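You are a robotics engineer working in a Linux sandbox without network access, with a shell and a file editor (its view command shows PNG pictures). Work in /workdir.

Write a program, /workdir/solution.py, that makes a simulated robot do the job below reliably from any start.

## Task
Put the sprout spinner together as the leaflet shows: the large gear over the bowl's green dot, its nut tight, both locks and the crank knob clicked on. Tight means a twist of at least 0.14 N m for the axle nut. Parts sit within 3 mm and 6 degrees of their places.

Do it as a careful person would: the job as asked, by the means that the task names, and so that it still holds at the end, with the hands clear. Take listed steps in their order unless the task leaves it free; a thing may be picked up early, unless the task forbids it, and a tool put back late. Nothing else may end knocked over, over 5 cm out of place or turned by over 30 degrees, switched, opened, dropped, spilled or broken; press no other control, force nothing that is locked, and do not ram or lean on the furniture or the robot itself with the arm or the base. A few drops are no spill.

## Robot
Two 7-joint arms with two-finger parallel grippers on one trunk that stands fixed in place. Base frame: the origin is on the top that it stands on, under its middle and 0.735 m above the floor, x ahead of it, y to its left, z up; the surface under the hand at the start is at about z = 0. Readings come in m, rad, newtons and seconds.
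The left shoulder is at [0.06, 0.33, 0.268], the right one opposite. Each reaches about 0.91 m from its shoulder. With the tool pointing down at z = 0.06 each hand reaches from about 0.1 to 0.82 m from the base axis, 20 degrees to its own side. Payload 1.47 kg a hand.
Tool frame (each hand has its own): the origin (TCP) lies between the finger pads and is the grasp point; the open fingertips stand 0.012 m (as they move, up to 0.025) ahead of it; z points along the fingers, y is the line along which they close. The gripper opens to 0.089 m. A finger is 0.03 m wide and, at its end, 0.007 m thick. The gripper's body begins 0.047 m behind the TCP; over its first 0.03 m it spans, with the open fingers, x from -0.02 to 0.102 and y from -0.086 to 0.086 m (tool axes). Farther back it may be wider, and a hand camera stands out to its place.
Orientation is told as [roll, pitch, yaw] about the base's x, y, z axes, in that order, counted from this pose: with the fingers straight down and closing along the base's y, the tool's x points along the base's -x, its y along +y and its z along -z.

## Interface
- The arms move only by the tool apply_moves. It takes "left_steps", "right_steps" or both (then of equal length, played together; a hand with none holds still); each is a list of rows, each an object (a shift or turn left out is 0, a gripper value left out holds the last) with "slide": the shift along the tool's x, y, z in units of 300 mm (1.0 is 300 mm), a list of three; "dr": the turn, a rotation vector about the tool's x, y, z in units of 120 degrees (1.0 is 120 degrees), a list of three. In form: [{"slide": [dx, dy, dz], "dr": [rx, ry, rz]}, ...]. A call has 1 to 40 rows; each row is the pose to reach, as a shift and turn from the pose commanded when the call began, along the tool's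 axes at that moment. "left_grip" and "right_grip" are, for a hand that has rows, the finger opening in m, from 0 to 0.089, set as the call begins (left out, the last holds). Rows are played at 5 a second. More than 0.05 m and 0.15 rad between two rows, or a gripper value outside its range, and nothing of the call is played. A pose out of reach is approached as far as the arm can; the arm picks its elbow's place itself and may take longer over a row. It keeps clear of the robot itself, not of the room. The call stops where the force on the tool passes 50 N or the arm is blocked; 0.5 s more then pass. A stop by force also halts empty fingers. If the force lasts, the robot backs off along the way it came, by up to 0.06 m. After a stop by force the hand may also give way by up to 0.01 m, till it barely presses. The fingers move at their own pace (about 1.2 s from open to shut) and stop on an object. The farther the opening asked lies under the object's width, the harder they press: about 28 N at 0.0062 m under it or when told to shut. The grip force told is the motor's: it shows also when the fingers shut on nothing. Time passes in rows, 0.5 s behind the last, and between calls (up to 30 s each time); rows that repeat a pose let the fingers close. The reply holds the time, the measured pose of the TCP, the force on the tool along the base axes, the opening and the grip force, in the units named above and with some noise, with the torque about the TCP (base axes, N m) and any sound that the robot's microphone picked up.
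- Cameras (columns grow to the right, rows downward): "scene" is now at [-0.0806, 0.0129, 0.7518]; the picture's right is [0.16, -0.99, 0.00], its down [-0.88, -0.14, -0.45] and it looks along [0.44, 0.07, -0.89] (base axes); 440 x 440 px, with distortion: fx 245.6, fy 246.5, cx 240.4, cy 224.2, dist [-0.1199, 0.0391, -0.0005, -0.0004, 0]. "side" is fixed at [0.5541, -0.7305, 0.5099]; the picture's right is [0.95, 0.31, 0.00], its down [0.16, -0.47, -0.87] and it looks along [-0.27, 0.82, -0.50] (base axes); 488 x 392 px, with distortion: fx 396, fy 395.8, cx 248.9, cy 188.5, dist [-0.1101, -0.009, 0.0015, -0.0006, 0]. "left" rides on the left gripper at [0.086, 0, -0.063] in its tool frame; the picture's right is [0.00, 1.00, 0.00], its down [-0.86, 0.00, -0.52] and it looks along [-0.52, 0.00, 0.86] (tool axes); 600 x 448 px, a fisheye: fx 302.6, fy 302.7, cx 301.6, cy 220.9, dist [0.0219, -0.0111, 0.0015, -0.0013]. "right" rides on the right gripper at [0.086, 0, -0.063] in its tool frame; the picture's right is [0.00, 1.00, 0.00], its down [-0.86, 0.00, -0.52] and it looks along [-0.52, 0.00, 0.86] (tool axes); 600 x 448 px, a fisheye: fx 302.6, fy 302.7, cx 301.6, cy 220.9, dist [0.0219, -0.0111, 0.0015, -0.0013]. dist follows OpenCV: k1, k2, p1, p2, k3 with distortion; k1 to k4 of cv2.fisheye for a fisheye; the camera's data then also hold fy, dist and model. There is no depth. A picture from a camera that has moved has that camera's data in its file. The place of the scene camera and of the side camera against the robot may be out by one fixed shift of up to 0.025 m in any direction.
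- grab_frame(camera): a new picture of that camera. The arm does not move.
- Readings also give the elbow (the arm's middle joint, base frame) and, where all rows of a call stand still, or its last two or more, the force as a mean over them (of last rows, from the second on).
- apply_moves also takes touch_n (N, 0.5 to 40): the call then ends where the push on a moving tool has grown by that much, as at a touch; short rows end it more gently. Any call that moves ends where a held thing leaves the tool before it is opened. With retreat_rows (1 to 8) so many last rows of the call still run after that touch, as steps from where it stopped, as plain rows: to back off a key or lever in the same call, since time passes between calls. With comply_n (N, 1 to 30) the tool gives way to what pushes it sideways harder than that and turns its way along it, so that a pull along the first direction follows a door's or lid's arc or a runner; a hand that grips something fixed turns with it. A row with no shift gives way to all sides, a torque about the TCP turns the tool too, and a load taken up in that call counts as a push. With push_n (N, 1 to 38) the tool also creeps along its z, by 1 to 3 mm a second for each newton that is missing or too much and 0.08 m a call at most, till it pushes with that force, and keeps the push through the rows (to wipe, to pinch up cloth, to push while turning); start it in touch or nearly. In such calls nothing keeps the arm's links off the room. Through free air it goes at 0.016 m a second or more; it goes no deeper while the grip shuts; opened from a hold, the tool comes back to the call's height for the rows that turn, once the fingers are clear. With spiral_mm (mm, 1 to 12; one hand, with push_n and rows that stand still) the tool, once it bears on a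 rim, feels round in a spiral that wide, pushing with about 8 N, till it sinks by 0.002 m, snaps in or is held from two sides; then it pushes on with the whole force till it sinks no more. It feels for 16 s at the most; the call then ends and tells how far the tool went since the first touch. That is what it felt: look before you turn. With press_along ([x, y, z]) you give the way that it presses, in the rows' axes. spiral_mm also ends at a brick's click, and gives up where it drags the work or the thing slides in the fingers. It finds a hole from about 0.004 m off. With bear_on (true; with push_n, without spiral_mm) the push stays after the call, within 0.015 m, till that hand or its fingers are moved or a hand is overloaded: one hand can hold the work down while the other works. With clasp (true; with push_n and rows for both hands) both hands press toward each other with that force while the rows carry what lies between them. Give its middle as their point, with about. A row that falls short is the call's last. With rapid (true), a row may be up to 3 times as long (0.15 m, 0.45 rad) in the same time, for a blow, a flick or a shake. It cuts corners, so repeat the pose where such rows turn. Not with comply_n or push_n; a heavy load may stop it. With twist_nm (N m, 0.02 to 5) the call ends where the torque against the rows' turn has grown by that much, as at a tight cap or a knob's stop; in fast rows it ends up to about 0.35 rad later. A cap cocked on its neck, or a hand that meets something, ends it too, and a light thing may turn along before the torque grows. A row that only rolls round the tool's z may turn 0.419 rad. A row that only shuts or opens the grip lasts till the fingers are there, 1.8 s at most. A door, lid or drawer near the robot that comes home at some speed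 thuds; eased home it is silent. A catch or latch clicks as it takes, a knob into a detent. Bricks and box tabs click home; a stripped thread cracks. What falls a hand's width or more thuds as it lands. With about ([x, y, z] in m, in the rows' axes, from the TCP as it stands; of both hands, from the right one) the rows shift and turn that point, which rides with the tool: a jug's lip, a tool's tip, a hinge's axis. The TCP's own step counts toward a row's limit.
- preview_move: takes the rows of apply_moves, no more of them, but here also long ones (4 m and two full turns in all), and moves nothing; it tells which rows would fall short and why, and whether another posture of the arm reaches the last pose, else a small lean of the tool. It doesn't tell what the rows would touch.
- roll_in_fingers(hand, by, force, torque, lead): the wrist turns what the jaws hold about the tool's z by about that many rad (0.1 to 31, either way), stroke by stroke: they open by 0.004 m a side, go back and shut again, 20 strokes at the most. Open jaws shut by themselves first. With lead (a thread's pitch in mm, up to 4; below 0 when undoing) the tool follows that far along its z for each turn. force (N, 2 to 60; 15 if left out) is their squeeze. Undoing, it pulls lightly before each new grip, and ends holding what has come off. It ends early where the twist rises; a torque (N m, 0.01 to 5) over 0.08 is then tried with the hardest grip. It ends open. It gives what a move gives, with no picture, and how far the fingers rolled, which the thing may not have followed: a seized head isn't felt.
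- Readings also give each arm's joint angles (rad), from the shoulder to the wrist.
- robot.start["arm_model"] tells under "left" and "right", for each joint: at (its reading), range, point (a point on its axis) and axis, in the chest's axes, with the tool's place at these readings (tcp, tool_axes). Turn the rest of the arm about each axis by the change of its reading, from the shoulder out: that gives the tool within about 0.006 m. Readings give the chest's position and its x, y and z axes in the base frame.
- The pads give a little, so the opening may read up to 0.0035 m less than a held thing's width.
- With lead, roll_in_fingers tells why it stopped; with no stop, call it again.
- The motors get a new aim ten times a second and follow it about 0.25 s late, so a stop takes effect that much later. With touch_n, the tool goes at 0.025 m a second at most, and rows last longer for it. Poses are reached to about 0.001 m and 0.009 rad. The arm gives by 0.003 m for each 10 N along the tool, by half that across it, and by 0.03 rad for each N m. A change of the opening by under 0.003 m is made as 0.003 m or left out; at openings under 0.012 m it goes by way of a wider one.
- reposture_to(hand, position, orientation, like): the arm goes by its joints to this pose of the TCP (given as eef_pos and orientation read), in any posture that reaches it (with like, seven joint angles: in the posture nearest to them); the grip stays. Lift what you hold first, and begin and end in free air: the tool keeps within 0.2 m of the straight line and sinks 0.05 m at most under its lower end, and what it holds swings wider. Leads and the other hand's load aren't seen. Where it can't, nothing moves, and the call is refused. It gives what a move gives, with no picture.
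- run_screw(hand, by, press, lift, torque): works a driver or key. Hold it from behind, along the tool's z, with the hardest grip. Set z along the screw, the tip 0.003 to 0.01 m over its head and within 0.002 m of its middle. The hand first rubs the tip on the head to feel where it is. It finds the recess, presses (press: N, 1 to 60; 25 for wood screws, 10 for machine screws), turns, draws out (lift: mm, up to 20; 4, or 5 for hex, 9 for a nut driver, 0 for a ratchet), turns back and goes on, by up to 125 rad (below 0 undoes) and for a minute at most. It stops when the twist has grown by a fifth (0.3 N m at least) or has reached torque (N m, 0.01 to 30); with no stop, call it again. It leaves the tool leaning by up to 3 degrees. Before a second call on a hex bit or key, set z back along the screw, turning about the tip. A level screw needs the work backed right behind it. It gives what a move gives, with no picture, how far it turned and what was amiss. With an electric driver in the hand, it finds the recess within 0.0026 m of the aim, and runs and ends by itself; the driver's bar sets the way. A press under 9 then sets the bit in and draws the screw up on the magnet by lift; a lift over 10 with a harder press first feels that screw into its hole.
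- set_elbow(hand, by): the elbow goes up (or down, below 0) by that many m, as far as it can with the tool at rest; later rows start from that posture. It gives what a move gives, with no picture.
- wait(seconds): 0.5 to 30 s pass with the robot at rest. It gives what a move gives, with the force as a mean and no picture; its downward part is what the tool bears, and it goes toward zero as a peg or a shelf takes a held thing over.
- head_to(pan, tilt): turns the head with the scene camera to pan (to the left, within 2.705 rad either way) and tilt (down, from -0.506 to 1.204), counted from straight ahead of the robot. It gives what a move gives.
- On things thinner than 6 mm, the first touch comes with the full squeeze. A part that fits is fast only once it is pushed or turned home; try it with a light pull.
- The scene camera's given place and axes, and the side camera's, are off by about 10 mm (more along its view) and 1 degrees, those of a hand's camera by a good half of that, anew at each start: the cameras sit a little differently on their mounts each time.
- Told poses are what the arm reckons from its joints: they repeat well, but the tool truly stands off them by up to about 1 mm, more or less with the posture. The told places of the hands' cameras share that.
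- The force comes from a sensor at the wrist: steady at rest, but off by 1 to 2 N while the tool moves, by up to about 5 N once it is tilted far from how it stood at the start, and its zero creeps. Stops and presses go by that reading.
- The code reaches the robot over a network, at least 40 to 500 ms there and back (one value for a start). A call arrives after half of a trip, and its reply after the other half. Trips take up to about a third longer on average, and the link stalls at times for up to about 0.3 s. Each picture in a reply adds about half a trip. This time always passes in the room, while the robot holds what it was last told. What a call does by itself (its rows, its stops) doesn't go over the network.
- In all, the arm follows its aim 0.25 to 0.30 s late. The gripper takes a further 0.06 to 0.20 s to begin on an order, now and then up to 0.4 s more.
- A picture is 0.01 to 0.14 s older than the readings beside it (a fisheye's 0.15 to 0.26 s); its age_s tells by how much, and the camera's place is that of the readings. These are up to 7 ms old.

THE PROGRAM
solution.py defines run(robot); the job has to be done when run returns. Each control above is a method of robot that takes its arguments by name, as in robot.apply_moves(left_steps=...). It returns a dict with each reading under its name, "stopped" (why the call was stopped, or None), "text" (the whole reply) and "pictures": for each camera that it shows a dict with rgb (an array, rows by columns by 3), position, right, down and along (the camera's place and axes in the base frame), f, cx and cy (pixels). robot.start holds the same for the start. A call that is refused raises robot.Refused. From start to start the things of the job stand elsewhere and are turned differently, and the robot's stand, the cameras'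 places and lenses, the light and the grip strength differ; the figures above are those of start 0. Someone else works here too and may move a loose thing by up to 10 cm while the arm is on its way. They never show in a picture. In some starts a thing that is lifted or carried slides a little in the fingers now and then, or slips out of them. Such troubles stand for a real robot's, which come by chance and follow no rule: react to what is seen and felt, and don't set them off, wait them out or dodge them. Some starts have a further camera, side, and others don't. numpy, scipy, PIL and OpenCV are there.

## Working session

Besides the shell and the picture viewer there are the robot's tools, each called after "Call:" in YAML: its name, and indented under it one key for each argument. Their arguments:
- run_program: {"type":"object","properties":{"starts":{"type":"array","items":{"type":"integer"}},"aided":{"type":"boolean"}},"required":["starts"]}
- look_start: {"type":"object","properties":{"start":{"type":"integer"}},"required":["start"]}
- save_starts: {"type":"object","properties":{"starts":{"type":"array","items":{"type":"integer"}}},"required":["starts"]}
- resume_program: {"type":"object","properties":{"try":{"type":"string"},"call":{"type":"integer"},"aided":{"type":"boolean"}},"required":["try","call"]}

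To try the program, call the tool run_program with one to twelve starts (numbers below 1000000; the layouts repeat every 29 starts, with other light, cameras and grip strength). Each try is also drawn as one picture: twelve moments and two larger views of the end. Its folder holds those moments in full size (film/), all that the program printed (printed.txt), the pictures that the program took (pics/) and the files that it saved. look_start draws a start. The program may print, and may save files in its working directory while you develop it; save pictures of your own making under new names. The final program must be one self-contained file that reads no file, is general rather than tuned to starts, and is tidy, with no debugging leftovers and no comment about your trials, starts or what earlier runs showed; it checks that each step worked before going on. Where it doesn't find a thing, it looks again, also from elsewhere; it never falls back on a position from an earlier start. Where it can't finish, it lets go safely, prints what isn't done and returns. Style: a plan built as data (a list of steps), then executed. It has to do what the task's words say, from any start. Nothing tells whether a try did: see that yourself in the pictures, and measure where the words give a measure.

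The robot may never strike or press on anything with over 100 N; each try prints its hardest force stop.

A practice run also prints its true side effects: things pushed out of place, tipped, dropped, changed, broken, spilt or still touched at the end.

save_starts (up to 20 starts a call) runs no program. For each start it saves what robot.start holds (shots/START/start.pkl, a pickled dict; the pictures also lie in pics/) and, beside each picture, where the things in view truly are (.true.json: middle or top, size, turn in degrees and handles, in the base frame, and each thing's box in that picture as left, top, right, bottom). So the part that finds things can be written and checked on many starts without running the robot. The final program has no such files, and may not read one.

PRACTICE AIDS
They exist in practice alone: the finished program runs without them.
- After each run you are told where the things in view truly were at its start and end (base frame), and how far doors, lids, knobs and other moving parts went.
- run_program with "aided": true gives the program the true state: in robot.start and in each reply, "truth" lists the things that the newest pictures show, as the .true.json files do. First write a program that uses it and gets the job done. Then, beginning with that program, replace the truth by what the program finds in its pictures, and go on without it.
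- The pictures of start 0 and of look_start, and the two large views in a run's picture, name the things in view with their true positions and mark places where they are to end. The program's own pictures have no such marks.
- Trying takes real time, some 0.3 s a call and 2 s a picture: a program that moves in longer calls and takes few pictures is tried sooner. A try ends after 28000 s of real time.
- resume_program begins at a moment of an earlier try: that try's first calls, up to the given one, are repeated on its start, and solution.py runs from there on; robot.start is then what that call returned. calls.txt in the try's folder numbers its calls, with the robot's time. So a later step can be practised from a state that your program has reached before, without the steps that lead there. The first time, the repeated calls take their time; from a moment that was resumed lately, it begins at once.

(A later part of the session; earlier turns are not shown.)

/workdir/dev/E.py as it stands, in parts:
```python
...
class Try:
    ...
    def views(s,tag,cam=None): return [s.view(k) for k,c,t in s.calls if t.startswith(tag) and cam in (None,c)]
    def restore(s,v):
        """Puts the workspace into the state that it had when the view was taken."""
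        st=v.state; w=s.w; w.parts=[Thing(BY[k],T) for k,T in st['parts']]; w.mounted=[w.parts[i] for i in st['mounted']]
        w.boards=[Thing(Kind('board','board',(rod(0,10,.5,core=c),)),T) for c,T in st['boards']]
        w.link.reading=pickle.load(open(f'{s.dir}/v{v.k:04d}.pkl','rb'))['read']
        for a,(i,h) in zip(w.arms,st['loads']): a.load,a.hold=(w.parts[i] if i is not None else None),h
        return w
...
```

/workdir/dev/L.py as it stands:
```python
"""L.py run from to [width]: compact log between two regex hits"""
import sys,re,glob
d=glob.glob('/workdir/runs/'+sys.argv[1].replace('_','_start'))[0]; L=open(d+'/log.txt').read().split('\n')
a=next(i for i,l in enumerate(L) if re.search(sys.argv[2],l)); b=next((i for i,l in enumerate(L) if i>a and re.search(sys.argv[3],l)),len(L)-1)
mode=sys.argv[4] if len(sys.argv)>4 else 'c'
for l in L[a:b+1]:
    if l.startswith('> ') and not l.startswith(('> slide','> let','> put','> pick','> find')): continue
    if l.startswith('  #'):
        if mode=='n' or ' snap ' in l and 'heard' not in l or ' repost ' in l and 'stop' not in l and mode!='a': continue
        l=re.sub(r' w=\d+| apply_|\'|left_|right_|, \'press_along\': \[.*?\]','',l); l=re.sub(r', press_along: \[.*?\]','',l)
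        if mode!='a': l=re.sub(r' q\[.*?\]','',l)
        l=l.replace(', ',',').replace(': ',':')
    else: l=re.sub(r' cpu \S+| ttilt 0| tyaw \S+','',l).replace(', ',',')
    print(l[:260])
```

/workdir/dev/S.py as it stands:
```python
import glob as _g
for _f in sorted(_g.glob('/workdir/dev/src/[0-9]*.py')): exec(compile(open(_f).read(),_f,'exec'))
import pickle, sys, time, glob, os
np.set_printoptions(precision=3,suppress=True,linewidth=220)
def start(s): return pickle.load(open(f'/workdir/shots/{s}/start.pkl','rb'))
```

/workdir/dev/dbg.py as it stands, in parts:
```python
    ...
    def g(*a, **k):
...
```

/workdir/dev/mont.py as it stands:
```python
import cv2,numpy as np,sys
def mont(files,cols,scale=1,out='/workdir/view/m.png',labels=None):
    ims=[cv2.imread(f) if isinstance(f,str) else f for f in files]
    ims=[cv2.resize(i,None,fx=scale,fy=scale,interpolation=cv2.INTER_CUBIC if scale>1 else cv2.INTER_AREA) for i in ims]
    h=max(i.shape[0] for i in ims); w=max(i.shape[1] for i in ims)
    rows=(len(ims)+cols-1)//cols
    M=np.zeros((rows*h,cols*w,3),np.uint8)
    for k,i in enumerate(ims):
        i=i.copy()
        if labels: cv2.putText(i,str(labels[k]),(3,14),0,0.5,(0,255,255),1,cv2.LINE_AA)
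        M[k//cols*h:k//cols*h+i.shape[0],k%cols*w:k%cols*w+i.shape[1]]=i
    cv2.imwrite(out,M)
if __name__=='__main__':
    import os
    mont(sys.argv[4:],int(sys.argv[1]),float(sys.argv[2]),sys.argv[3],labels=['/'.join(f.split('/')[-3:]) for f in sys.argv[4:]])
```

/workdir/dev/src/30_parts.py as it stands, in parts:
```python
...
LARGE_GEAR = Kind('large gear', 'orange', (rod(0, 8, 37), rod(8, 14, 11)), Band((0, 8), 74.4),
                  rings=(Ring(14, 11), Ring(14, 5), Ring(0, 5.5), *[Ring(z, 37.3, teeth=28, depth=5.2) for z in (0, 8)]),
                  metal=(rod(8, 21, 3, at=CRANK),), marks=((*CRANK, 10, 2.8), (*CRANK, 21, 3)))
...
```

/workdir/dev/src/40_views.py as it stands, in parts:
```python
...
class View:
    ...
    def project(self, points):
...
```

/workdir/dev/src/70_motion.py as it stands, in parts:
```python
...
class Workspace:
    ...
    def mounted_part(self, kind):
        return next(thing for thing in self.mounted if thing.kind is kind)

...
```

View /workdir/runs/022_start12/film.png

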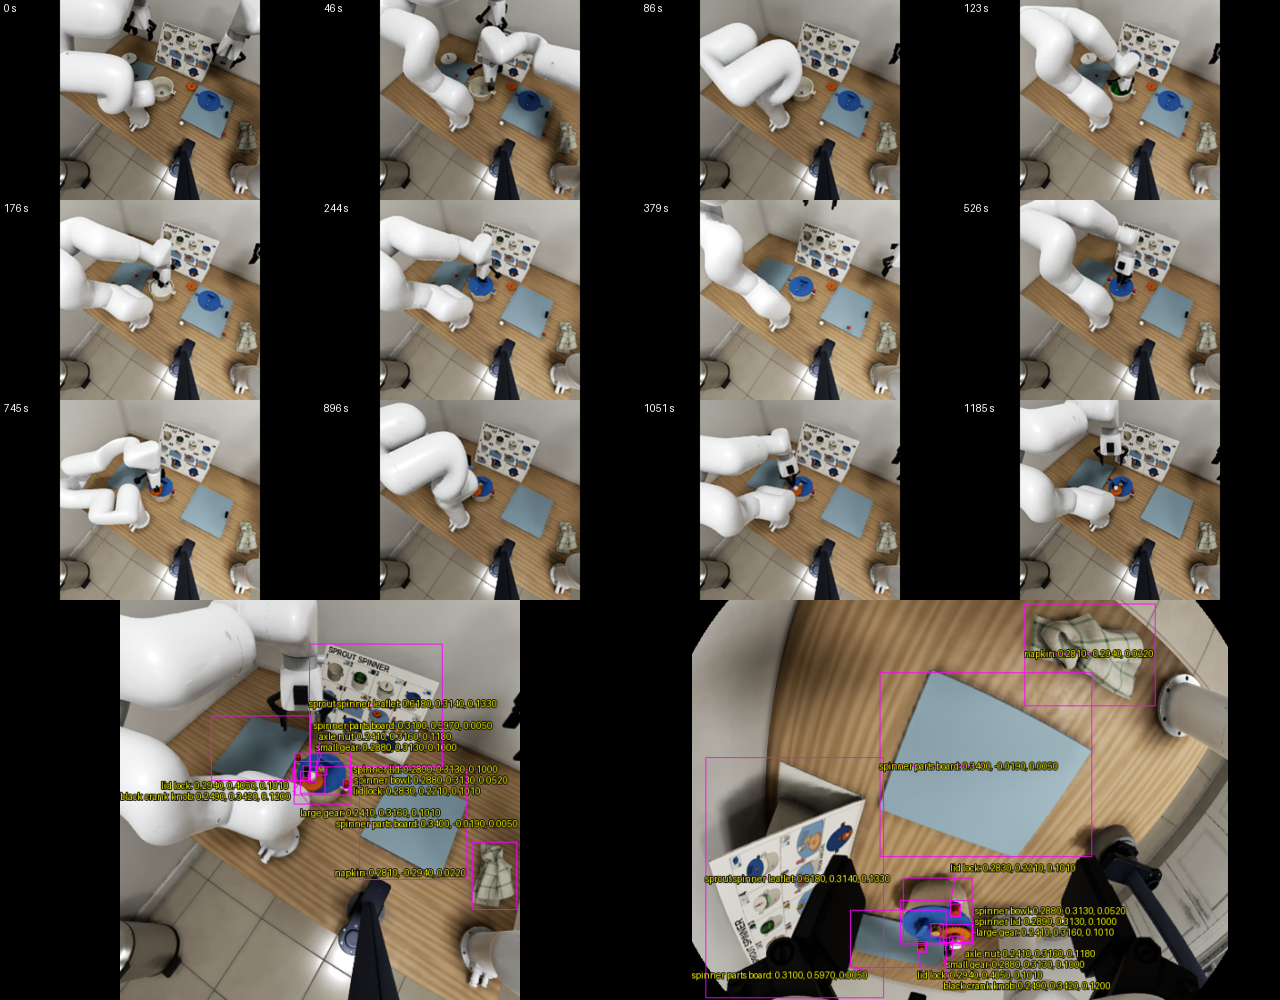

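```bash
cd /workdir; cat dev/src/50_fitting.py dev/src/40_views.py; grep -n "refine\|inspect\|snap\|check_host" runs/022_start12/log.txt | sed -n '/#33[0-9]/,/#43[0-9]/p' | cut -c1-200 | grep -v "q 0.[0-2]" | head -40
```

```text
# ---------------------------------------------------------------- fitting shapes to pictures

PROFILE_STEP = 0.5
VIEW_PLAY = 0.5 * MM
COARSE, FINE = (10, 7, 5), (3, 2, 2, 1.5)


def solid_outline(solid, eye):
    """Points on a solid's outline as seen from the eye, and the stretch of outline that each stands for."""
    rims, outs = solid.rims
    facing = dot(outs + Z * (solid.r[0] - solid.r[1]) / (solid.z[1] - solid.z[0]), eye - rims[0])
    points, stretches = [], []
    for rim, end_shows in zip(rims, (eye[2] < rims[0, 0, 2], eye[2] > rims[1, 0, 2])):
        on_outline = (facing > 0) != end_shows
        points.append(rim[on_outline])
        stretches.append((np.roll(rim, -1, 0) - np.roll(rim, 1, 0))[on_outline] / 2)
    count = math.ceil(math.sqrt(solid.z[1] - solid.z[0]))
    for i in np.flatnonzero((facing > 0) != np.roll(facing > 0, 1)):
        low, high = rims[:, i] + (rims[:, i - 1] - rims[:, i]) * facing[i] / (facing[i] - facing[i - 1])
        points.append(low + (high - low) * (np.arange(count)[:, None] + 0.5) / count)
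        stretches.append(np.tile((high - low) / count, (count, 1)))
    return np.concatenate(points), np.concatenate(stretches)


class Edges:
    """Where a part at a given pose should show edges in a view, and where the picture has them.

    A wide search takes only the outline. A narrow one adds the rings, with real teeth in place of a gear's outline.
    """

    def __init__(self, kind, T, view, reach):
        eye = carry(inverse(T), view.eye)
        rings = [ring for ring in kind.rings if reach <= 4 and (
            not ring.teeth or reach <= 3 and unit(eye - ring.centre)[2] * (1 if ring.z else -1) > 0.45)]
        solids = kind.solids[any(ring.teeth for ring in rings):]
        pieces = [(*solid_outline(s, eye), s.rims[0].mean((0, 1)), True) for s in solids]
        pieces += [(*ring.outline, ring.centre, False) for ring in rings]
        points, stretches = (np.concatenate([piece[i] for piece in pieces]) for i in (0, 1))
        centres, outer = (np.repeat([piece[i] for piece in pieces], [len(piece[0]) for piece in pieces], 0) for i in (2, 3))
        uv, ahead, inside = view.project(carry(T, np.stack([points, points + 0.01 * stretches, centres])))
        normal = unit((ahead - uv)[:, ::-1] * [1, -1])
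        normal *= np.where(dot(normal, uv - inside) < 0, -1, 1)[:, None]
        shows = sample(view.silhouette(kind.solids, T), uv + 2 * normal) == 0
        shows[~outer] = kind.shows(points[~outer], eye)
        keep = shows & (sample(view.seen, uv) > 0.99)
        self.view, self.points = view, carry(T, points[keep])
        self.uv, self.normal, self.outer = uv[keep], normal[keep], outer[keep]
        self.pixels, self.expected = 100 * length(ahead - uv)[keep], 100 * length(ahead - uv)[shows].sum()
        self.teeth = bool(kind.teeth)
        self.colour = view.colour(kind.colour, round(4 * MM * view.scale(place_of(T))) * self.teeth)

    def evidence(self, contrast, step):
        """How much like the part's edge it is, if the picture has this contrast and its colour ends this much."""
        sharp = contrast / (contrast + 0.12)
        return np.where(self.outer[:, None], 0.8 * step if self.teeth else sharp * (0.35 + 0.9 * np.maximum(step, -0.3)), sharp)

    def slid(self, shifts, blur):
        """The evidence for all edges together, within `blur` pixels, after each of these shifts in the picture."""
        inner, outer = (self.uv[:, None] + side * blur * self.normal[:, None] + shifts for side in (-1, 1))
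        a, b = sample(self.view.smooth, inner), sample(self.view.smooth, outer)
        contrast = length(a - b) / ((a + b).mean(-1) + 60)
        return self.pixels @ self.evidence(contrast, sample(self.colour, inner) - sample(self.colour, outer))

    def search(self, reach):
        along = np.arange(-reach - 3, reach + 3.01, PROFILE_STEP)
        uv = self.uv[:, None] + along[:, None] * self.normal[:, None]
        aside = self.normal[:, None, ::-1] * [1, -1]
        rgb = sum(sample(self.view.smooth, uv + k * aside) for k in (-1.2, 0, 1.2)) / 3
        slope = length(rgb[:, 7:-5] - rgb[:, 5:-7]) / (rgb.mean((1, 2))[:, None] + 30)
        step = -ndimage.gaussian_filter1d(sample(self.colour, uv), 3, axis=1, order=1)[:, 6:-6] * 8
        signal = np.where(self.outer[:, None] & self.teeth, step, slope)
        evidence = self.evidence(slope, step) * (signal >= ndimage.maximum_filter1d(signal, 3, axis=1))
        along, rows = along[6:-6], np.arange(len(uv))
        best = np.clip(np.argmax(evidence * np.exp(-0.5 * (along / reach) ** 2), 1), 1, len(along) - 2)
        before, peak, after = (signal[rows, best + k] for k in (-1, 0, 1))
        between = np.clip(0.5 * (after - before) / np.maximum(2 * peak - before - after, 1e-6), -1, 1)
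        self.offset = along[best] + PROFILE_STEP * between
        self.strength = np.maximum(evidence[rows, best], 0)
        self.match = self.strength * np.exp(-0.5 * (self.offset / 1.2) ** 2)

    def gradient(self):
        """Pixels that each edge point moves outward for each metre that it moves along the base axes."""
        moved = self.view.project(self.points + 1e-5 * np.eye(3)[:, None])
        return dot(moved - self.uv, self.normal).T / 1e-5


@dataclass
class Fit:
    pose: np.ndarray
    quality: float = 0.0
    share_seen: float = 0.0


def slack(across, up=0.0, tilt=0.0, yaw=0.0):
    """How far a guess may be off, in millimetres and degrees."""
    return np.array([across * MM, across * MM, up * MM, tilt * DEG, tilt * DEG, yaw * DEG]) + 1e-6


def fit(kind, guess, views, leeway, reaches=COARSE + FINE, axes=np.eye(3), camera=None):
    """Moves a part from the guess, within a leeway along and about `axes`, till its edges lie on those in the views.

    `reaches` are the pixels searched in each round. A `camera`, if given, has its mount fitted too. Each of several
    views may see the part shifted a little, since the arms stand slightly off their told poses.
    """
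    pivot, count = carry(guess, kind.middle), len(views)
    play = VIEW_PLAY * (0.4 if camera else 1) if count > 1 else 1e-6
    prior = block_diag(axes, axes, np.eye(6 + 3 * count)) / np.r_[leeway, [4 * MM] * 3, [0.01] * 3, [play] * 3 * count]
    prior = prior @ prior.T
    state, result = np.r_[np.zeros(6), untwist(camera.mount) if camera else np.zeros(6), np.zeros(3 * count)], Fit(guess)
    for reach in reaches:
        edges = [Edges(kind, shift(own) @ result.pose, view, reach) for view, own in zip(views, state[12:].reshape(-1, 3))]
        found = [e for e in edges if len(e.points)]
        if not found:
            return Fit(guess)
        jacobian = []
        for e in found:
            e.search(reach)
            g, lens = e.gradient(), e.view.frame[:3, :3]
            part = np.c_[g, np.cross(e.points - carry(result.pose, kind.middle), g)]
            mount = -np.c_[g @ lens, np.cross(e.points - e.view.eye, g) @ lens]
            jacobian.append(np.hstack([part, mount * (e.view.camera is camera), *(g * (other is e) for other in edges)]))
        jacobian = np.concatenate(jacobian)
        offset, strength, pixels, match = (np.concatenate([getattr(e, name) for e in found])
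                                           for name in ('offset', 'strength', 'pixels', 'match'))
        change = np.zeros(len(state))
        for spread in (reach, reach / 2.5, reach / 5):
            weight = strength ** 2 * pixels / 3 / (1 + ((offset - jacobian @ change) / spread) ** 2)
            change = np.linalg.solve(jacobian.T * weight @ jacobian + prior, jacobian.T * weight @ offset - prior @ state)
        state += change
        if camera:
            camera.mount = twist(state[6:12])
        result = Fit(about(pivot, twist(state[:6])) @ guess, match @ pixels / pixels.sum(),
                     pixels.sum() / sum(e.expected for e in edges))
    return result


def scan(kind, guesses, views, step, reach=4):
    """Slides each guess over the table, by up to eight steps, and gives the pose whose edges suit the pictures best."""
    offsets = step * np.array([(x, y, 0) for x in range(-8, 9) for y in range(-8, 9) if math.hypot(x, y) <= 8])
    best = Fit(guesses[0])
    for T in guesses:
        middle, evidence, pixels = carry(T, kind.middle), np.zeros(len(offsets)), 1
        for view in views:
            edges = Edges(kind, T, view, reach)
            if len(edges.points):
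                shifts = view.project(middle + offsets) - view.project(middle)
                evidence += edges.slid(shifts, max(0.8 * step * view.scale(middle), 1))
                pixels += edges.pixels.sum()
        if evidence.max() / pixels > best.quality:
            best = Fit(shift(offsets[evidence.argmax()]) @ T, evidence.max() / pixels)
    return best.pose


def spot_contrast(view, centre, radius):
    """How much a spot differs in colour from most of what lies round it."""
    around = heading(circle(12))[:, :2] * radius * view.scale(centre)
    inner, outer = (sample(view.smooth, view.project(centre) + k * around) for k in (0.35, 1.9))
    return view.sees(centre)[0] * np.percentile(length(np.log((inner.mean(0) + 20) / (outer + 20))), 35)


def turned_to_marks(kind, T, views):
    """Of the turns of a part that look alike but for its marks, the one that shows them."""
    return max(T @ spin(Z, circle(kind.teeth or 2)), key=lambda option: sum(
        spot_contrast(view, carry(option, mark[:3]), mark[3]) for view in views for mark in np.array(kind.marks) * MM))


def turned_to_ears(kind, T, views):
    angles = circle(180)
    points = carry(T, 0.093 * heading(angles) + Z * kind.rings[0].z * MM)
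    colour = sum(sample(view.colour(kind.colour) * view.seen, view.project(points)) for view in views)
    colour = ndimage.gaussian_filter1d(colour, 2, mode='wrap')
    return T @ spin(Z, angles[np.argmax(colour * np.roll(colour, 90))])
# ---------------------------------------------------------------- pictures

WOOD = np.array([0.21, -0.27])
CHROMA_BINS = np.arange(-1, 1.01, 0.02)

# How much a pixel has each colour, from its log red/green (a) and log blue/green (b) against a grey thing.
COLOURS = {
    'wood': lambda a, b: ramp(a, 0.07, 0.12) * ramp(a, 0.55, 0.42) * ramp(b, -0.08, -0.14) * ramp(b, -0.72, -0.6),
    'board': lambda a, b: ramp(b - a, 0.14, 0.22) * ramp(b - a, 0.85, 0.65) * ramp(b, -0.02, 0.04),
    'blue': lambda a, b: ramp(b - a, 0.55, 0.95) * ramp(b, 0.15, 0.3),
    'green': lambda a, b: ramp(np.maximum(a, b), -0.1, -0.3),
    'yellow': lambda a, b: ramp(b + 1.6 * a, -0.08, -0.25) * ramp(a, -0.1, 0.05) * ramp(b, -0.15, -0.3),
    'orange': lambda a, b: ramp(a, 0.38, 0.6) * ramp(b, -0.25, -0.45) * ramp(a + 0.4 * b, 0, 0.15),
    'red': lambda a, b: ramp(a, 0.35, 0.7) * ramp(b + 0.25 * a, -0.2, 0.05),
    'white': lambda a, b: ramp(a, 0.16, 0.07) * ramp(b - a, 0.24, 0.1) * ramp(a, -0.18, -0.1),
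    'black': lambda a, b: ramp(a - b, 0.5, 0.25) * ramp(a - b, -0.42, -0.26),
}


@dataclass(eq=False)
class Camera:
    """What has been learnt about a camera: how it sits off its told place, and its colour cast."""
    mount: np.ndarray = field(default_factory=pose)
    table_colours: np.ndarray = field(default_factory=lambda: np.zeros((len(CHROMA_BINS) - 1,) * 2))

    @property
    def cast(self):
        peak = np.unravel_index(ndimage.gaussian_filter(self.table_colours, 2).argmax(), self.table_colours.shape)
        return CHROMA_BINS[list(peak)] + 0.01 - WOOD


def sample(image, uv):
    uv = np.asarray(uv, np.float32)
    flat = uv.reshape(-1, uv.shape[-2], 2)
    values = cv2.remap(image, flat[..., 0], flat[..., 1], cv2.INTER_LINEAR)
    return values.reshape(uv.shape[:-1] + image.shape[2:])


def disk(radius):
    return cv2.getStructuringElement(cv2.MORPH_ELLIPSE, (2 * round(radius) + 1,) * 2)


def told_frame(picture):
    axes = Rotation.from_matrix(np.array([picture[k] for k in ('right', 'down', 'along')]).T)
    return pose(axes.as_matrix(), picture['position'])


class View:
    """One picture, with the robot's own limbs masked out."""

    def __init__(self, picture, camera, robot_balls):
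        self.camera, self.lens = camera, {k: v for k, v in picture.items() if k != 'rgb'}
        self.told = told_frame(picture)
        self.fisheye = picture.get('model') == 'fisheye'
        self.rgb = picture['rgb']
        self.smooth = cv2.GaussianBlur(self.rgb.astype(np.float32), (0, 0), 0.75)
        self.chroma = np.log((self.smooth[..., ::2] + 4) / (self.smooth[..., 1:2] + 4))
        self.robot_balls, self.maps = robot_balls, {}
        self.mask_robot()

    def mask_robot(self):
        balls, self.seen = self.robot_balls, np.ones(self.rgb.shape[:2], np.float32)
        rows, columns = np.indices(self.seen.shape)
        off_centre = np.hypot(columns - self.lens['cx'], rows - self.lens['cy']) / self.lens['f']
        if self.fisheye:
            self.seen[(off_centre > 1.07) | (rows > 0.86 * len(rows))] = 0
        local = carry(inverse(self.frame), balls[:, :3])
        ahead = local[:, 2] > np.maximum(1.5 * balls[:, 3], 0.4 * length(local))
        sizes = 1.2 * self.lens['f'] * balls[:, 3] / (length(local) if self.fisheye else local[:, 2]) + 2
        for (u, v), size in zip(self.project(balls[ahead, :3]), sizes[ahead]):
            cv2.circle(self.seen, (round(u), round(v)), round(size), 0, -1)
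        self.seen = cv2.erode(self.seen, disk(2), borderValue=0)

    @property
    def frame(self):
        return self.told @ self.camera.mount

    @property
    def eye(self):
        return place_of(self.frame)

    def project(self, points):
        local = (points - self.eye) @ self.frame[:3, :3]
        aside = np.maximum(length(local[..., :2]), 1e-9)
        angle, k = np.arctan2(aside, local[..., 2]), self.lens['dist']
        if self.fisheye:
            radius = angle * np.polyval([k[3], k[2], k[1], k[0], 1], np.minimum(angle, 1.3) ** 2)
        else:
            slope = np.tan(np.minimum(angle, 1.5))
            radius = slope * np.polyval([k[4], k[1], k[0], 1], np.minimum(slope, 1.3) ** 2)
        focal, centre = [self.lens['f'], self.lens['fy']], [self.lens['cx'], self.lens['cy']]
        return local[..., :2] * (radius / aside)[..., None] * focal + centre

    def scale(self, point):
        """Pixels per metre at a point."""
        return self.lens['f'] / length(point - self.eye)

    def sees(self, points):
        return sample(self.seen, self.project(np.atleast_2d(points))) > 0.99

    def learn_cast(self, table_points):
        """Counts the warm colours on the table top; the commonest is the wood's."""
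        chroma = sample(self.chroma, self.project(table_points))[self.sees(table_points)]
        warm = chroma[chroma[:, 0] - chroma[:, 1] > 0.3]
        self.camera.table_colours += np.histogram2d(*warm.T, [CHROMA_BINS] * 2)[0]

    def colour(self, name, closing=0):
        """A map from 0 to 1 of a colour, with notches up to `closing` pixels in radius filled."""
        if (name, closing) not in self.maps:
            if closing:
                share = cv2.morphologyEx(self.colour(name), cv2.MORPH_CLOSE, disk(closing))
            elif name == 'dark':
                light = np.log(self.smooth.max(-1) + 4)
                share = ramp(cv2.morphologyEx(light, cv2.MORPH_BLACKHAT, np.ones((71, 71))), 0.5, 1.1) * ramp(light, 4.3, 3.8)
            elif name == 'bare':
                share = np.maximum(self.colour('wood'), self.colour('board'))
            else:
                share = COLOURS[name](*np.moveaxis(self.chroma - self.camera.cast, -1, 0))
                share *= {'white': 1 - self.colour('dark'), 'black': self.colour('dark')}.get(name, 1)
            self.maps[name, closing] = share.astype(np.float32)
        return self.maps[name, closing]

    def silhouette(self, solids, T, grow=0):
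        mask = np.zeros(self.seen.shape, np.uint8)
        for solid in solids:
            uv = np.clip(self.project(carry(T, solid.rims[0].reshape(-1, 3))), -2000, 2000)
            cv2.fillConvexPoly(mask, cv2.convexHull((uv * 16).astype(np.int32)), 1, shift=4)
        return cv2.dilate(mask, disk(grow)) if grow else mask

    def without(self, hiders, window=None):
        """This view less the pixels that show any of these things, and less all outside the mouth of a `window` bowl."""
        view = copy.copy(self)
        view.seen = self.seen * self.silhouette([BOWL_MOUTH], window.pose) if window else self.seen.copy()
        for thing in hiders:
            view.seen[self.silhouette(thing.kind.solids + thing.kind.metal, thing.pose, 2) > 0] = 0
        return view
558:  #330 snap right locate
565:  #335 snap left locate
574:  #338 snap left pick_up
586:  #348 snap left mount
588:> check_host lid
589:< check_host cpu 0.0 True q 0.45 seen 0.35 lid mid[288.6, 314.5, 100.2] tilt 0.0 yaw -89.2 ERR[-1.4, 3.5, 0.2] ttilt 0 tyaw -89.0
608:> inspect large gear large gear
610:  #365 snap left inspect
612:  #367 snap left inspect
613:   refine q 0.64 seen 1.00 large gear mid[240.5, 312.9, 96.6] tilt 0.3 yaw 101.8 ERR[-0.5, 0.9, -0.9] ttilt 0 tyaw 102.0
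614:   refine q 0.41 seen 1.00 large gear mid[239.5, 312.9, 100.1] tilt 3.3 yaw 101.6 ERR[-1.5, 1.1, 2.6] ttilt 0 tyaw 102.0
618:< inspect cpu 0.6 large gear mid[240.5, 312.9, 97.0] tilt 0.0 yaw 101.8 ERR[-0.5, 0.9, -0.5] ttilt 0 tyaw 102.0
623:  #370 snap left locate
628:  #373 snap right locate
638:  #377 snap left pick_up
647:  #384 snap left mount
649:> check_host lid
650:< check_host cpu 0.0 True q 0.62 seen 0.60 lid mid[289.1, 314.4, 100.2] tilt 0.1 yaw -89.4 ERR[-0.9, 2.4, 0.2] ttilt 0 tyaw -90.0
668:> inspect nut nut
670:  #400 snap left inspect
672:  #402 snap left inspect
673:   refine q 0.58 seen 1.00 nut mid[238.8, 315.6, 117.5] tilt 0.1 yaw 85.5 ERR[-1.2, 0.6, -0.5] ttilt 0 tyaw 125.0
674:   refine q 0.58 seen 1.00 nut mid[238.8, 315.4, 117.8] tilt 1.2 yaw 87.5 ERR[-1.2, 0.4, -0.2] ttilt 0 tyaw 125.0
675:   refine q 0.57 seen 1.00 nut mid[238.9, 315.4, 118.3] tilt 0.5 yaw 87.7 ERR[-1.1, 0.4, 0.3] ttilt 0 tyaw 125.0
678:< inspect cpu 0.4 nut mid[238.8, 315.6, 117.5] tilt 0.0 yaw 85.5 ERR[-1.2, 0.6, -0.5] ttilt 0 tyaw 125.0
681:  #404 snap left find_crank_pin
683:  #406 snap left find_crank_pin
684:   refine q 0.67 seen 0.65 large gear mid[239.0, 315.8, 96.6] tilt 0.2 yaw 73.2 ERR[-0.0, 0.8, -0.9] ttilt 0 tyaw 98.0
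688:  #408 snap right locate
695:  #413 snap left locate
704:  #416 snap left pick_up
717:  #427 snap left mount
719:> check_host large gear
725:  #431 snap right find_spinner
```

```bash
cd /workdir; cat dev/D.py | head -60; cat > dev/t50.py <<'E'
from E import *
ims=[]
for name in ('022_12','022_0','022_1','022_3'):
    t=Try(name)
    vs=t.views('find_crank_pin')
    for v in vs:
        w=t.restore(v); g=w.mounted_part(LARGE_GEAR)
        u,vv=v.project(g.middle).round().astype(int)
        im=cv2.cvtColor(v.rgb,cv2.COLOR_RGB2BGR)[max(vv-80,0):vv+80,max(u-80,0):u+80]
        ims.append(cv2.resize(im,(320,320),interpolation=cv2.INTER_CUBIC))
cv2.imwrite('/workdir/view/m.png',np.vstack([np.hstack(ims[:4]),np.hstack(ims[4:8])]))
E
cd dev; python t50.py
```

```text
from S import *
from mont import mont
RUNS={int(d.split('start')[-1]):d for d in sorted(glob.glob('/workdir/runs/017_*')+glob.glob('/workdir/runs/020_*')+glob.glob('/workdir/runs/021_*')+glob.glob('/workdir/runs/022_*')) if os.path.exists(d+'/truth.pkl')}
class FakeRobot:
    Refused=Exception
    def __init__(s,st): s.start=st
class Run:
    def __init__(s,n):
        d=s.dir=RUNS[n] if isinstance(n,int) else '/workdir/runs/'+n; s.n=n; s.st=pickle.load(open(d+'/start.pkl','rb'))
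        s.truth=pickle.load(open(d+'/truth.pkl','rb')) if os.path.exists(d+'/truth.pkl') else None
        s.w=w=Workspace(FakeRobot(s.st)); s.cams={a.name:a.camera for a in w.arms}; s.arms={a.name:a for a in w.arms}
        s.first={k:View(p,s.cams.get(k) or Camera(),w.robot_balls()) for k,p in s.st['pictures'].items()}
        for v in s.first.values(): v.learn_cast(WORK_STRIP)
        s.raw={int(f[-8:-4]):pickle.load(open(f,'rb')) for f in sorted(glob.glob(d+'/v*.pkl'))}; s.cache={}
        s.survey=s.views('survey')
        for v in s.survey: v.learn_cast(WORK_STRIP)
    def view(s,k):
        if k not in s.cache:
            x=s.raw[k]; s.w.link.reading=x['read']; v=View(x['pic'],s.cams.get(x['cam']) or Camera(),s.w.robot_balls())
            v.truth,v.tag,v.cam,v.k,v.tool=x['truth'],x['tag'],x['cam'],k,s.arms[x['cam']].tool if x['cam'] in s.arms else None; s.cache[k]=v
        return s.cache[k]
    def views(s,tag,cam=None): return [s.view(k) for k,x in s.raw.items() if x['tag'].startswith(tag) and cam in (None,x['cam'])]
    def tags(s): return list(dict.fromkeys(x['tag'] for x in s.raw.values()))
    def true(s,name): return s.truth[name]
def bgr(v): return np.ascontiguousarray(v.rgb[:,:,::-1])
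def show_room(r,k=2):
    im=cv2.applyColorMap(np.uint8(np.clip(r.heights/.35,0,1)*255),cv2.COLORMAP_VIRIDIS); im[r.table]=(120,160,200)
    return cv2.resize(im[::-1,::-1][:110],None,fx=k,fy=k,interpolation=cv2.INTER_NEAREST)
def draw(v,kind,T,size=460,half=None,gam=.7,extra=None,edges=True):
    c=v.project(carry(T,kind.middle)); half=half or max(kind.extent*v.scale(carry(T,kind.middle))*1.25,20); k=size/2/half
    M=np.array([[k,0,size/2-k*c[0]],[0,k,size/2-k*c[1]]])
    im=cv2.warpAffine(v.rgb[:,:,::-1],M,(size,size),flags=cv2.INTER_CUBIC).astype(np.float32)
    im=np.ascontiguousarray((255*np.clip(im/max(np.percentile(im,99.5),1),0,1)**gam).astype(np.uint8))
    e=Edges(kind,T,v,2)
    if len(e.points) and edges:
        e.search(2)
        for p,m,o in zip(e.uv,e.match,e.outer):
            q=M@np.r_[p,1]; cv2.circle(im,tuple(int(x*16) for x in q),20,(0,255,0) if m>.3 else (255,0,255),-1,cv2.LINE_AA,4)
    for s in kind.metal*edges:
        for p in v.project(carry(T,s.rims[0].reshape(-1,3))):
            q=M@np.r_[p,1]; cv2.circle(im,tuple(int(x*16) for x in q),12,(255,255,0),-1,cv2.LINE_AA,4)
    if extra: cv2.putText(im,extra,(3,size-6),0,.42,(0,255,255),1,cv2.LINE_AA)
    return im
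def tpose(t,kind):
    c=np.array(t['centre']); return pose(turn(Z,t['yaw']*DEG),[c[0],c[1],t['foot_top_z'][0]])
def calibrate(r,verbose=False):
    T=tpose(r.true('spinner bowl')[0],BOWL); out={}
    for h in r.cams:
        vs=r.views('calib',h)+[v for v in r.survey if v.cam==h]; r.cams[h].mount=pose()
        f=fit(BOWL,T,vs,np.array([5*MM,5*MM,1e-5,1e-5,1e-5,.05]),(16,12,8,6,5,3,2,2,1.5),camera=r.cams[h]); out[h]=f
        if verbose: print(r.n,h,len(vs),'err',((place_of(f.pose)-place_of(T))*1000).round(1),round((yaw_of(f.pose)-yaw_of(T))/DEG,1),'mount',(untwist(r.cams[h].mount)*1000).round(1),'q',round(f.quality,2))
    return out
def calibrated(n):
    r=Run(n); f=f'/tmp/cal_{n}.pkl'
    if not os.path.exists(f): calibrate(r); pickle.dump({h:c.mount for h,c in r.cams.items()},open(f,'wb'))
    for h,m in pickle.load(open(f,'rb')).items(): r.cams[h].mount=m
    for v in r.cache.values(): v.mask_robot()
    return r
```

View /workdir/view/m.png

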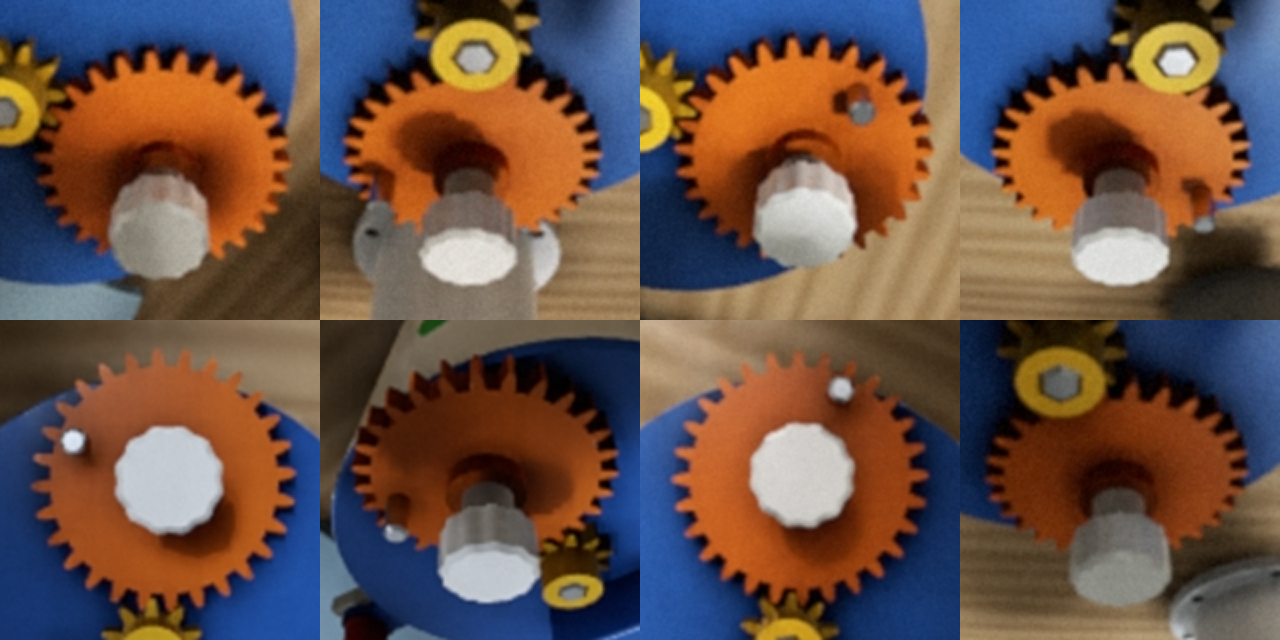

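```bash
cd /workdir; python dev/U.py 022_4; python dev/L.py 022_4 "STEP 6" "END" c | cut -c1-230 | sed -n '/slide_on lock/,$p' | head -64
```

```text
baske 4 80s L(-0.3 -0.4 -0.0) R a8 u-1 d4.5 t7 H.48/.50(0.0 0.1 -0.5) S.64/.47(0.4 -0.4 -0.5) on -0.5[-0.3 0.4] I.52(0.6 -0.3 -0.9)
drive 4 69s L(-0.1 -0.4 -1.4) R a-30 u-0 d11.5 t31 H.40/.82(-0.2 -0.7 -0.7) S.45/.46(0.3 -0.4 -0.5) on -0.9[0.0 0.1] I.84(-0.1 -0.9 -1.2)
lid 4 78s L(0.2 0.7 0.5) R a0 u-0 d11.0 t0 H.53/.70(0.3 -0.1 -0.6) S.74/.19(0.3 -0.2 -0.5) on 0.2[0.3 0.2] I.71(0.4 0.2 -0.6)
first 4 79s L(1.0 -0.2 -0.0) R a0 u-0 d6.0 t0 H.45/.47(-0.0 0.2 -0.9) S.63/.74(0.3 0.0 0.1) on -1.5[0.4 0.0] snap@21 pop@? I.65(0.6 -0.7 -1.2)
secon 4 40s L(0.4 -0.7 -0.0) R a-0 u-0 d6.0 t0 thud@? ~ the lock slipped out of the fingers
> slide_on lock right
  #168 t=368.7 {steps:2} p[300.4,-305.3,152.7] F[0.1,0.1,0.0] M[-0.02,0.01,0.0] gap 18.1
  #169 t=370.2 {steps:2} p[299.3,-304.8,152.8] F[0.0,0.2,-0.1] M[-0.04,-0.01,0.0] gap 18.1
  #170 t=372.2 {steps:5,touch_n:6} p[300.3,-305.0,136.1] F[-0.2,0.3,0.4] M[-0.04,-0.03,0.01] gap 18.1
  #171 t=373.7 {steps:2} p[300.3,-305.0,136.3] F[-0.4,0.1,0.3] M[-0.01,-0.06,0.01] gap 18.1
  #172 t=375.1 {steps:2} p[299.7,-303.6,135.3] F[-0.1,0.2,0.1] M[-0.02,-0.02,0.0] gap 18.1
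  #173 t=378.4 {steps:17,touch_n:3} p[299.6,-305.0,127.0] F[-0.1,0.7,-0.2] M[-0.06,-0.05,0.01] gap 18.1 stopped in row 11 (right hand):the force on the tool changed by as much as was asked; the commanded pose now lies on the rows 
  #174 t=380.7 {steps:6,push_n:4.1} p[300.2,-304.7,119.4] F[-1.4,0.3,4.1] M[-0.01,-0.01,0.01] gap 18.1
  #175 t=383.0 {steps:6,push_n:4.1} p[300.2,-304.7,119.4] F[-1.1,0.4,4.1] M[-0.04,0.04,0.0] gap 18.1
< slide_on short -1.5 off [0.4,0.0]
  #176 t=385.4 {steps:6,push_n:12.1} p[300.5,-304.7,119.1] F[-6.0,-0.3,12.5] M[-0.08,0.14,0.0] gap 18.1
  #177 t=387.6 {steps:6,push_n:17.1} p[301.4,-304.3,117.4] F[-6.5,-1.8,15.2] M[-0.04,0.13,0.01] gap 18.1
  #178 t=389.9 {steps:6,push_n:21.1} p[302.4,-304.2,114.7] F[-7.3,-0.7,22.4] M[0.2,0.31,0.05] gap 18.1 heard:snap
> let_go right
  #179 t=392.5 {steps:1,grip:0.03} p[302.3,-304.3,115.5] F[0.2,0.1,0.1] M[-0.02,0.03,0.01] gap 30.0 heard:pop
  #180 t=396.4 {steps:14,touch_n:12} p[298.8,-305.5,170.0] F[0.1,0.1,-0.1] M[-0.02,0.01,-0.01] gap 30.0
  #181 t=398.7 {steps:1,grip:0.0888} p[298.8,-305.4,169.9] F[0.0,0.0,0.1] M[0.0,-0.01,0.0] gap 88.8
   refine q 0.65 seen 1.00 lock mid[301.6,-305.7,100.8] tilt 0.1 yaw 11.2 ERR[0.6,-0.7,-1.2]
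   refine q 0.64 seen 1.00 lock mid[301.9,-306.1,101.4] tilt 2.8 yaw 11.8 ERR[0.9,-1.1,-0.6]
   refine q 0.30 seen 1.00 lock mid[301.6,-306.1,109.4] tilt 3.9 yaw 13.8 ERR[0.6,-1.1,7.4]
   refine q 0.26 seen 1.00 lock mid[301.5,-306.1,112.2] tilt 3.2 yaw 12.8 ERR[0.5,-1.1,10.2]
   refine q 0.25 seen 1.00 lock mid[301.3,-305.8,119.2] tilt 2.8 yaw 12.1 ERR[0.3,-0.8,17.2]
< inspect lock mid[301.6,-305.7,100.5] tilt 0.0 yaw 11.2 ERR[0.6,-0.7,-1.5]
=== STEP 7 click the second lock on call 185 t=404
< best_nearby q 0.72 lock mid[367.9,31.0,20.0] tilt 0.0 yaw -16.1 ERR[-0.1,-1.0,-0.0]
< best_nearby q 0.71 lock mid[368.4,31.3,20.0] tilt 0.0 yaw -25.4 ERR[0.4,-0.7,-0.0]
> find_open_end lock
< locate lock mid[368.4,31.3,20.0] tilt 0.0 yaw -25.4 ERR[0.4,-0.7,-0.0]
< next_move right a-0 u-0 d6.0 t0 SEAT
> pick_up lock right
  #191 t=417.1 {steps:1,grip:0.03} p[378.2,22.2,87.9] F[-0.1,-0.2,0.2] M[0.03,-0.03,-0.01] gap 30.0
  #194 t=426.6 {steps:12,touch_n:6} p[368.0,31.5,50.3] F[0.0,0.1,0.4] M[-0.01,-0.01,0.0] gap 30.0
  #195 t=429.2 {steps:8,touch_n:6} p[367.9,31.2,38.1] F[-0.2,0.5,-0.1] M[-0.06,-0.03,0.0] gap 30.0
  #196 t=430.8 {steps:2} p[369.0,30.9,38.3] F[0.0,0.2,0.0] M[-0.03,0.0,0.0] gap 30.0
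  #197 t=432.2 {steps:2} p[368.2,31.2,38.1] F[-0.1,-0.1,0.1] M[0.02,-0.02,-0.01] gap 30.0
  #198 t=434.0 {steps:1,grip:0.0} p[368.2,31.2,38.1] F[-0.3,0.0,0.1] M[0.0,-0.05,0.0] gap 17.8
  #199 t=437.5 {steps:12,touch_n:12} p[368.4,31.4,88.3] F[0.0,0.0,0.0] M[0.0,0.01,-0.01] gap 17.8
< pick_up q 0.65 seen 1.00 lock mid[368.7,31.5,70.1] tilt 0.3 yaw -25.5 ERR[0.7,-0.5,50.1]
  #201 t=441.0 repost {hand:right} p[311.4,-87.2,167.1] F[-0.6,-0.2,-0.3] M[0.06,-0.1,0.01] gap 0.0 heard:thud stopped (right hand):the held thing left the tool; the commanded pose is now the measured one
< travel TROUBLE the lock slipped out of the fingers
Traceback (most recent call last):
  File "solution.py",line 2221,in run
    if 'RESUME' not in globals(): return _run0(_R)
                                         ~~~~~^^^^
  File "solution.py",line 2085,in run
    if not carry_out(space,step):
           ~~~~~~~~~^^^^^^^^^^^^^
  File "solution.py",line 2211,in carry_out
    return _carry_out0(space,step)
  File "solution.py",line 2074,in carry_out
    step.action(space,*step.arguments)
    ~~~~~~~~~~~^^^^^^^^^^^^^^^^^^^^^^^^
  File "solution.py",line 2011,in mount
    check_hold(space,arm,view)
    ~~~~~~~~~~^^^^^^^^^^^^^^^^^^
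  File "solution.py",line 2174,in check_hold
    h0 = arm.hold; _hold0(space,arm,view); d = untwist(inverse(h0) @ _fits[-1].pose @ inverse(arm.load.pose) @ arm.hold)
                   ~~~~~~^^^^^^^^^^^^^^^^^^
  File "solution.py",line 1819,in check_hold
    axes = np.c_[np.cross(closing,axis_of(thing.pose)),closing,axis_of(thing.pose)]
                                           ^^^^^^^^^^
AttributeError: 'NoneType' object has no attribute 'pose'

=== END t=444 wall 817
```

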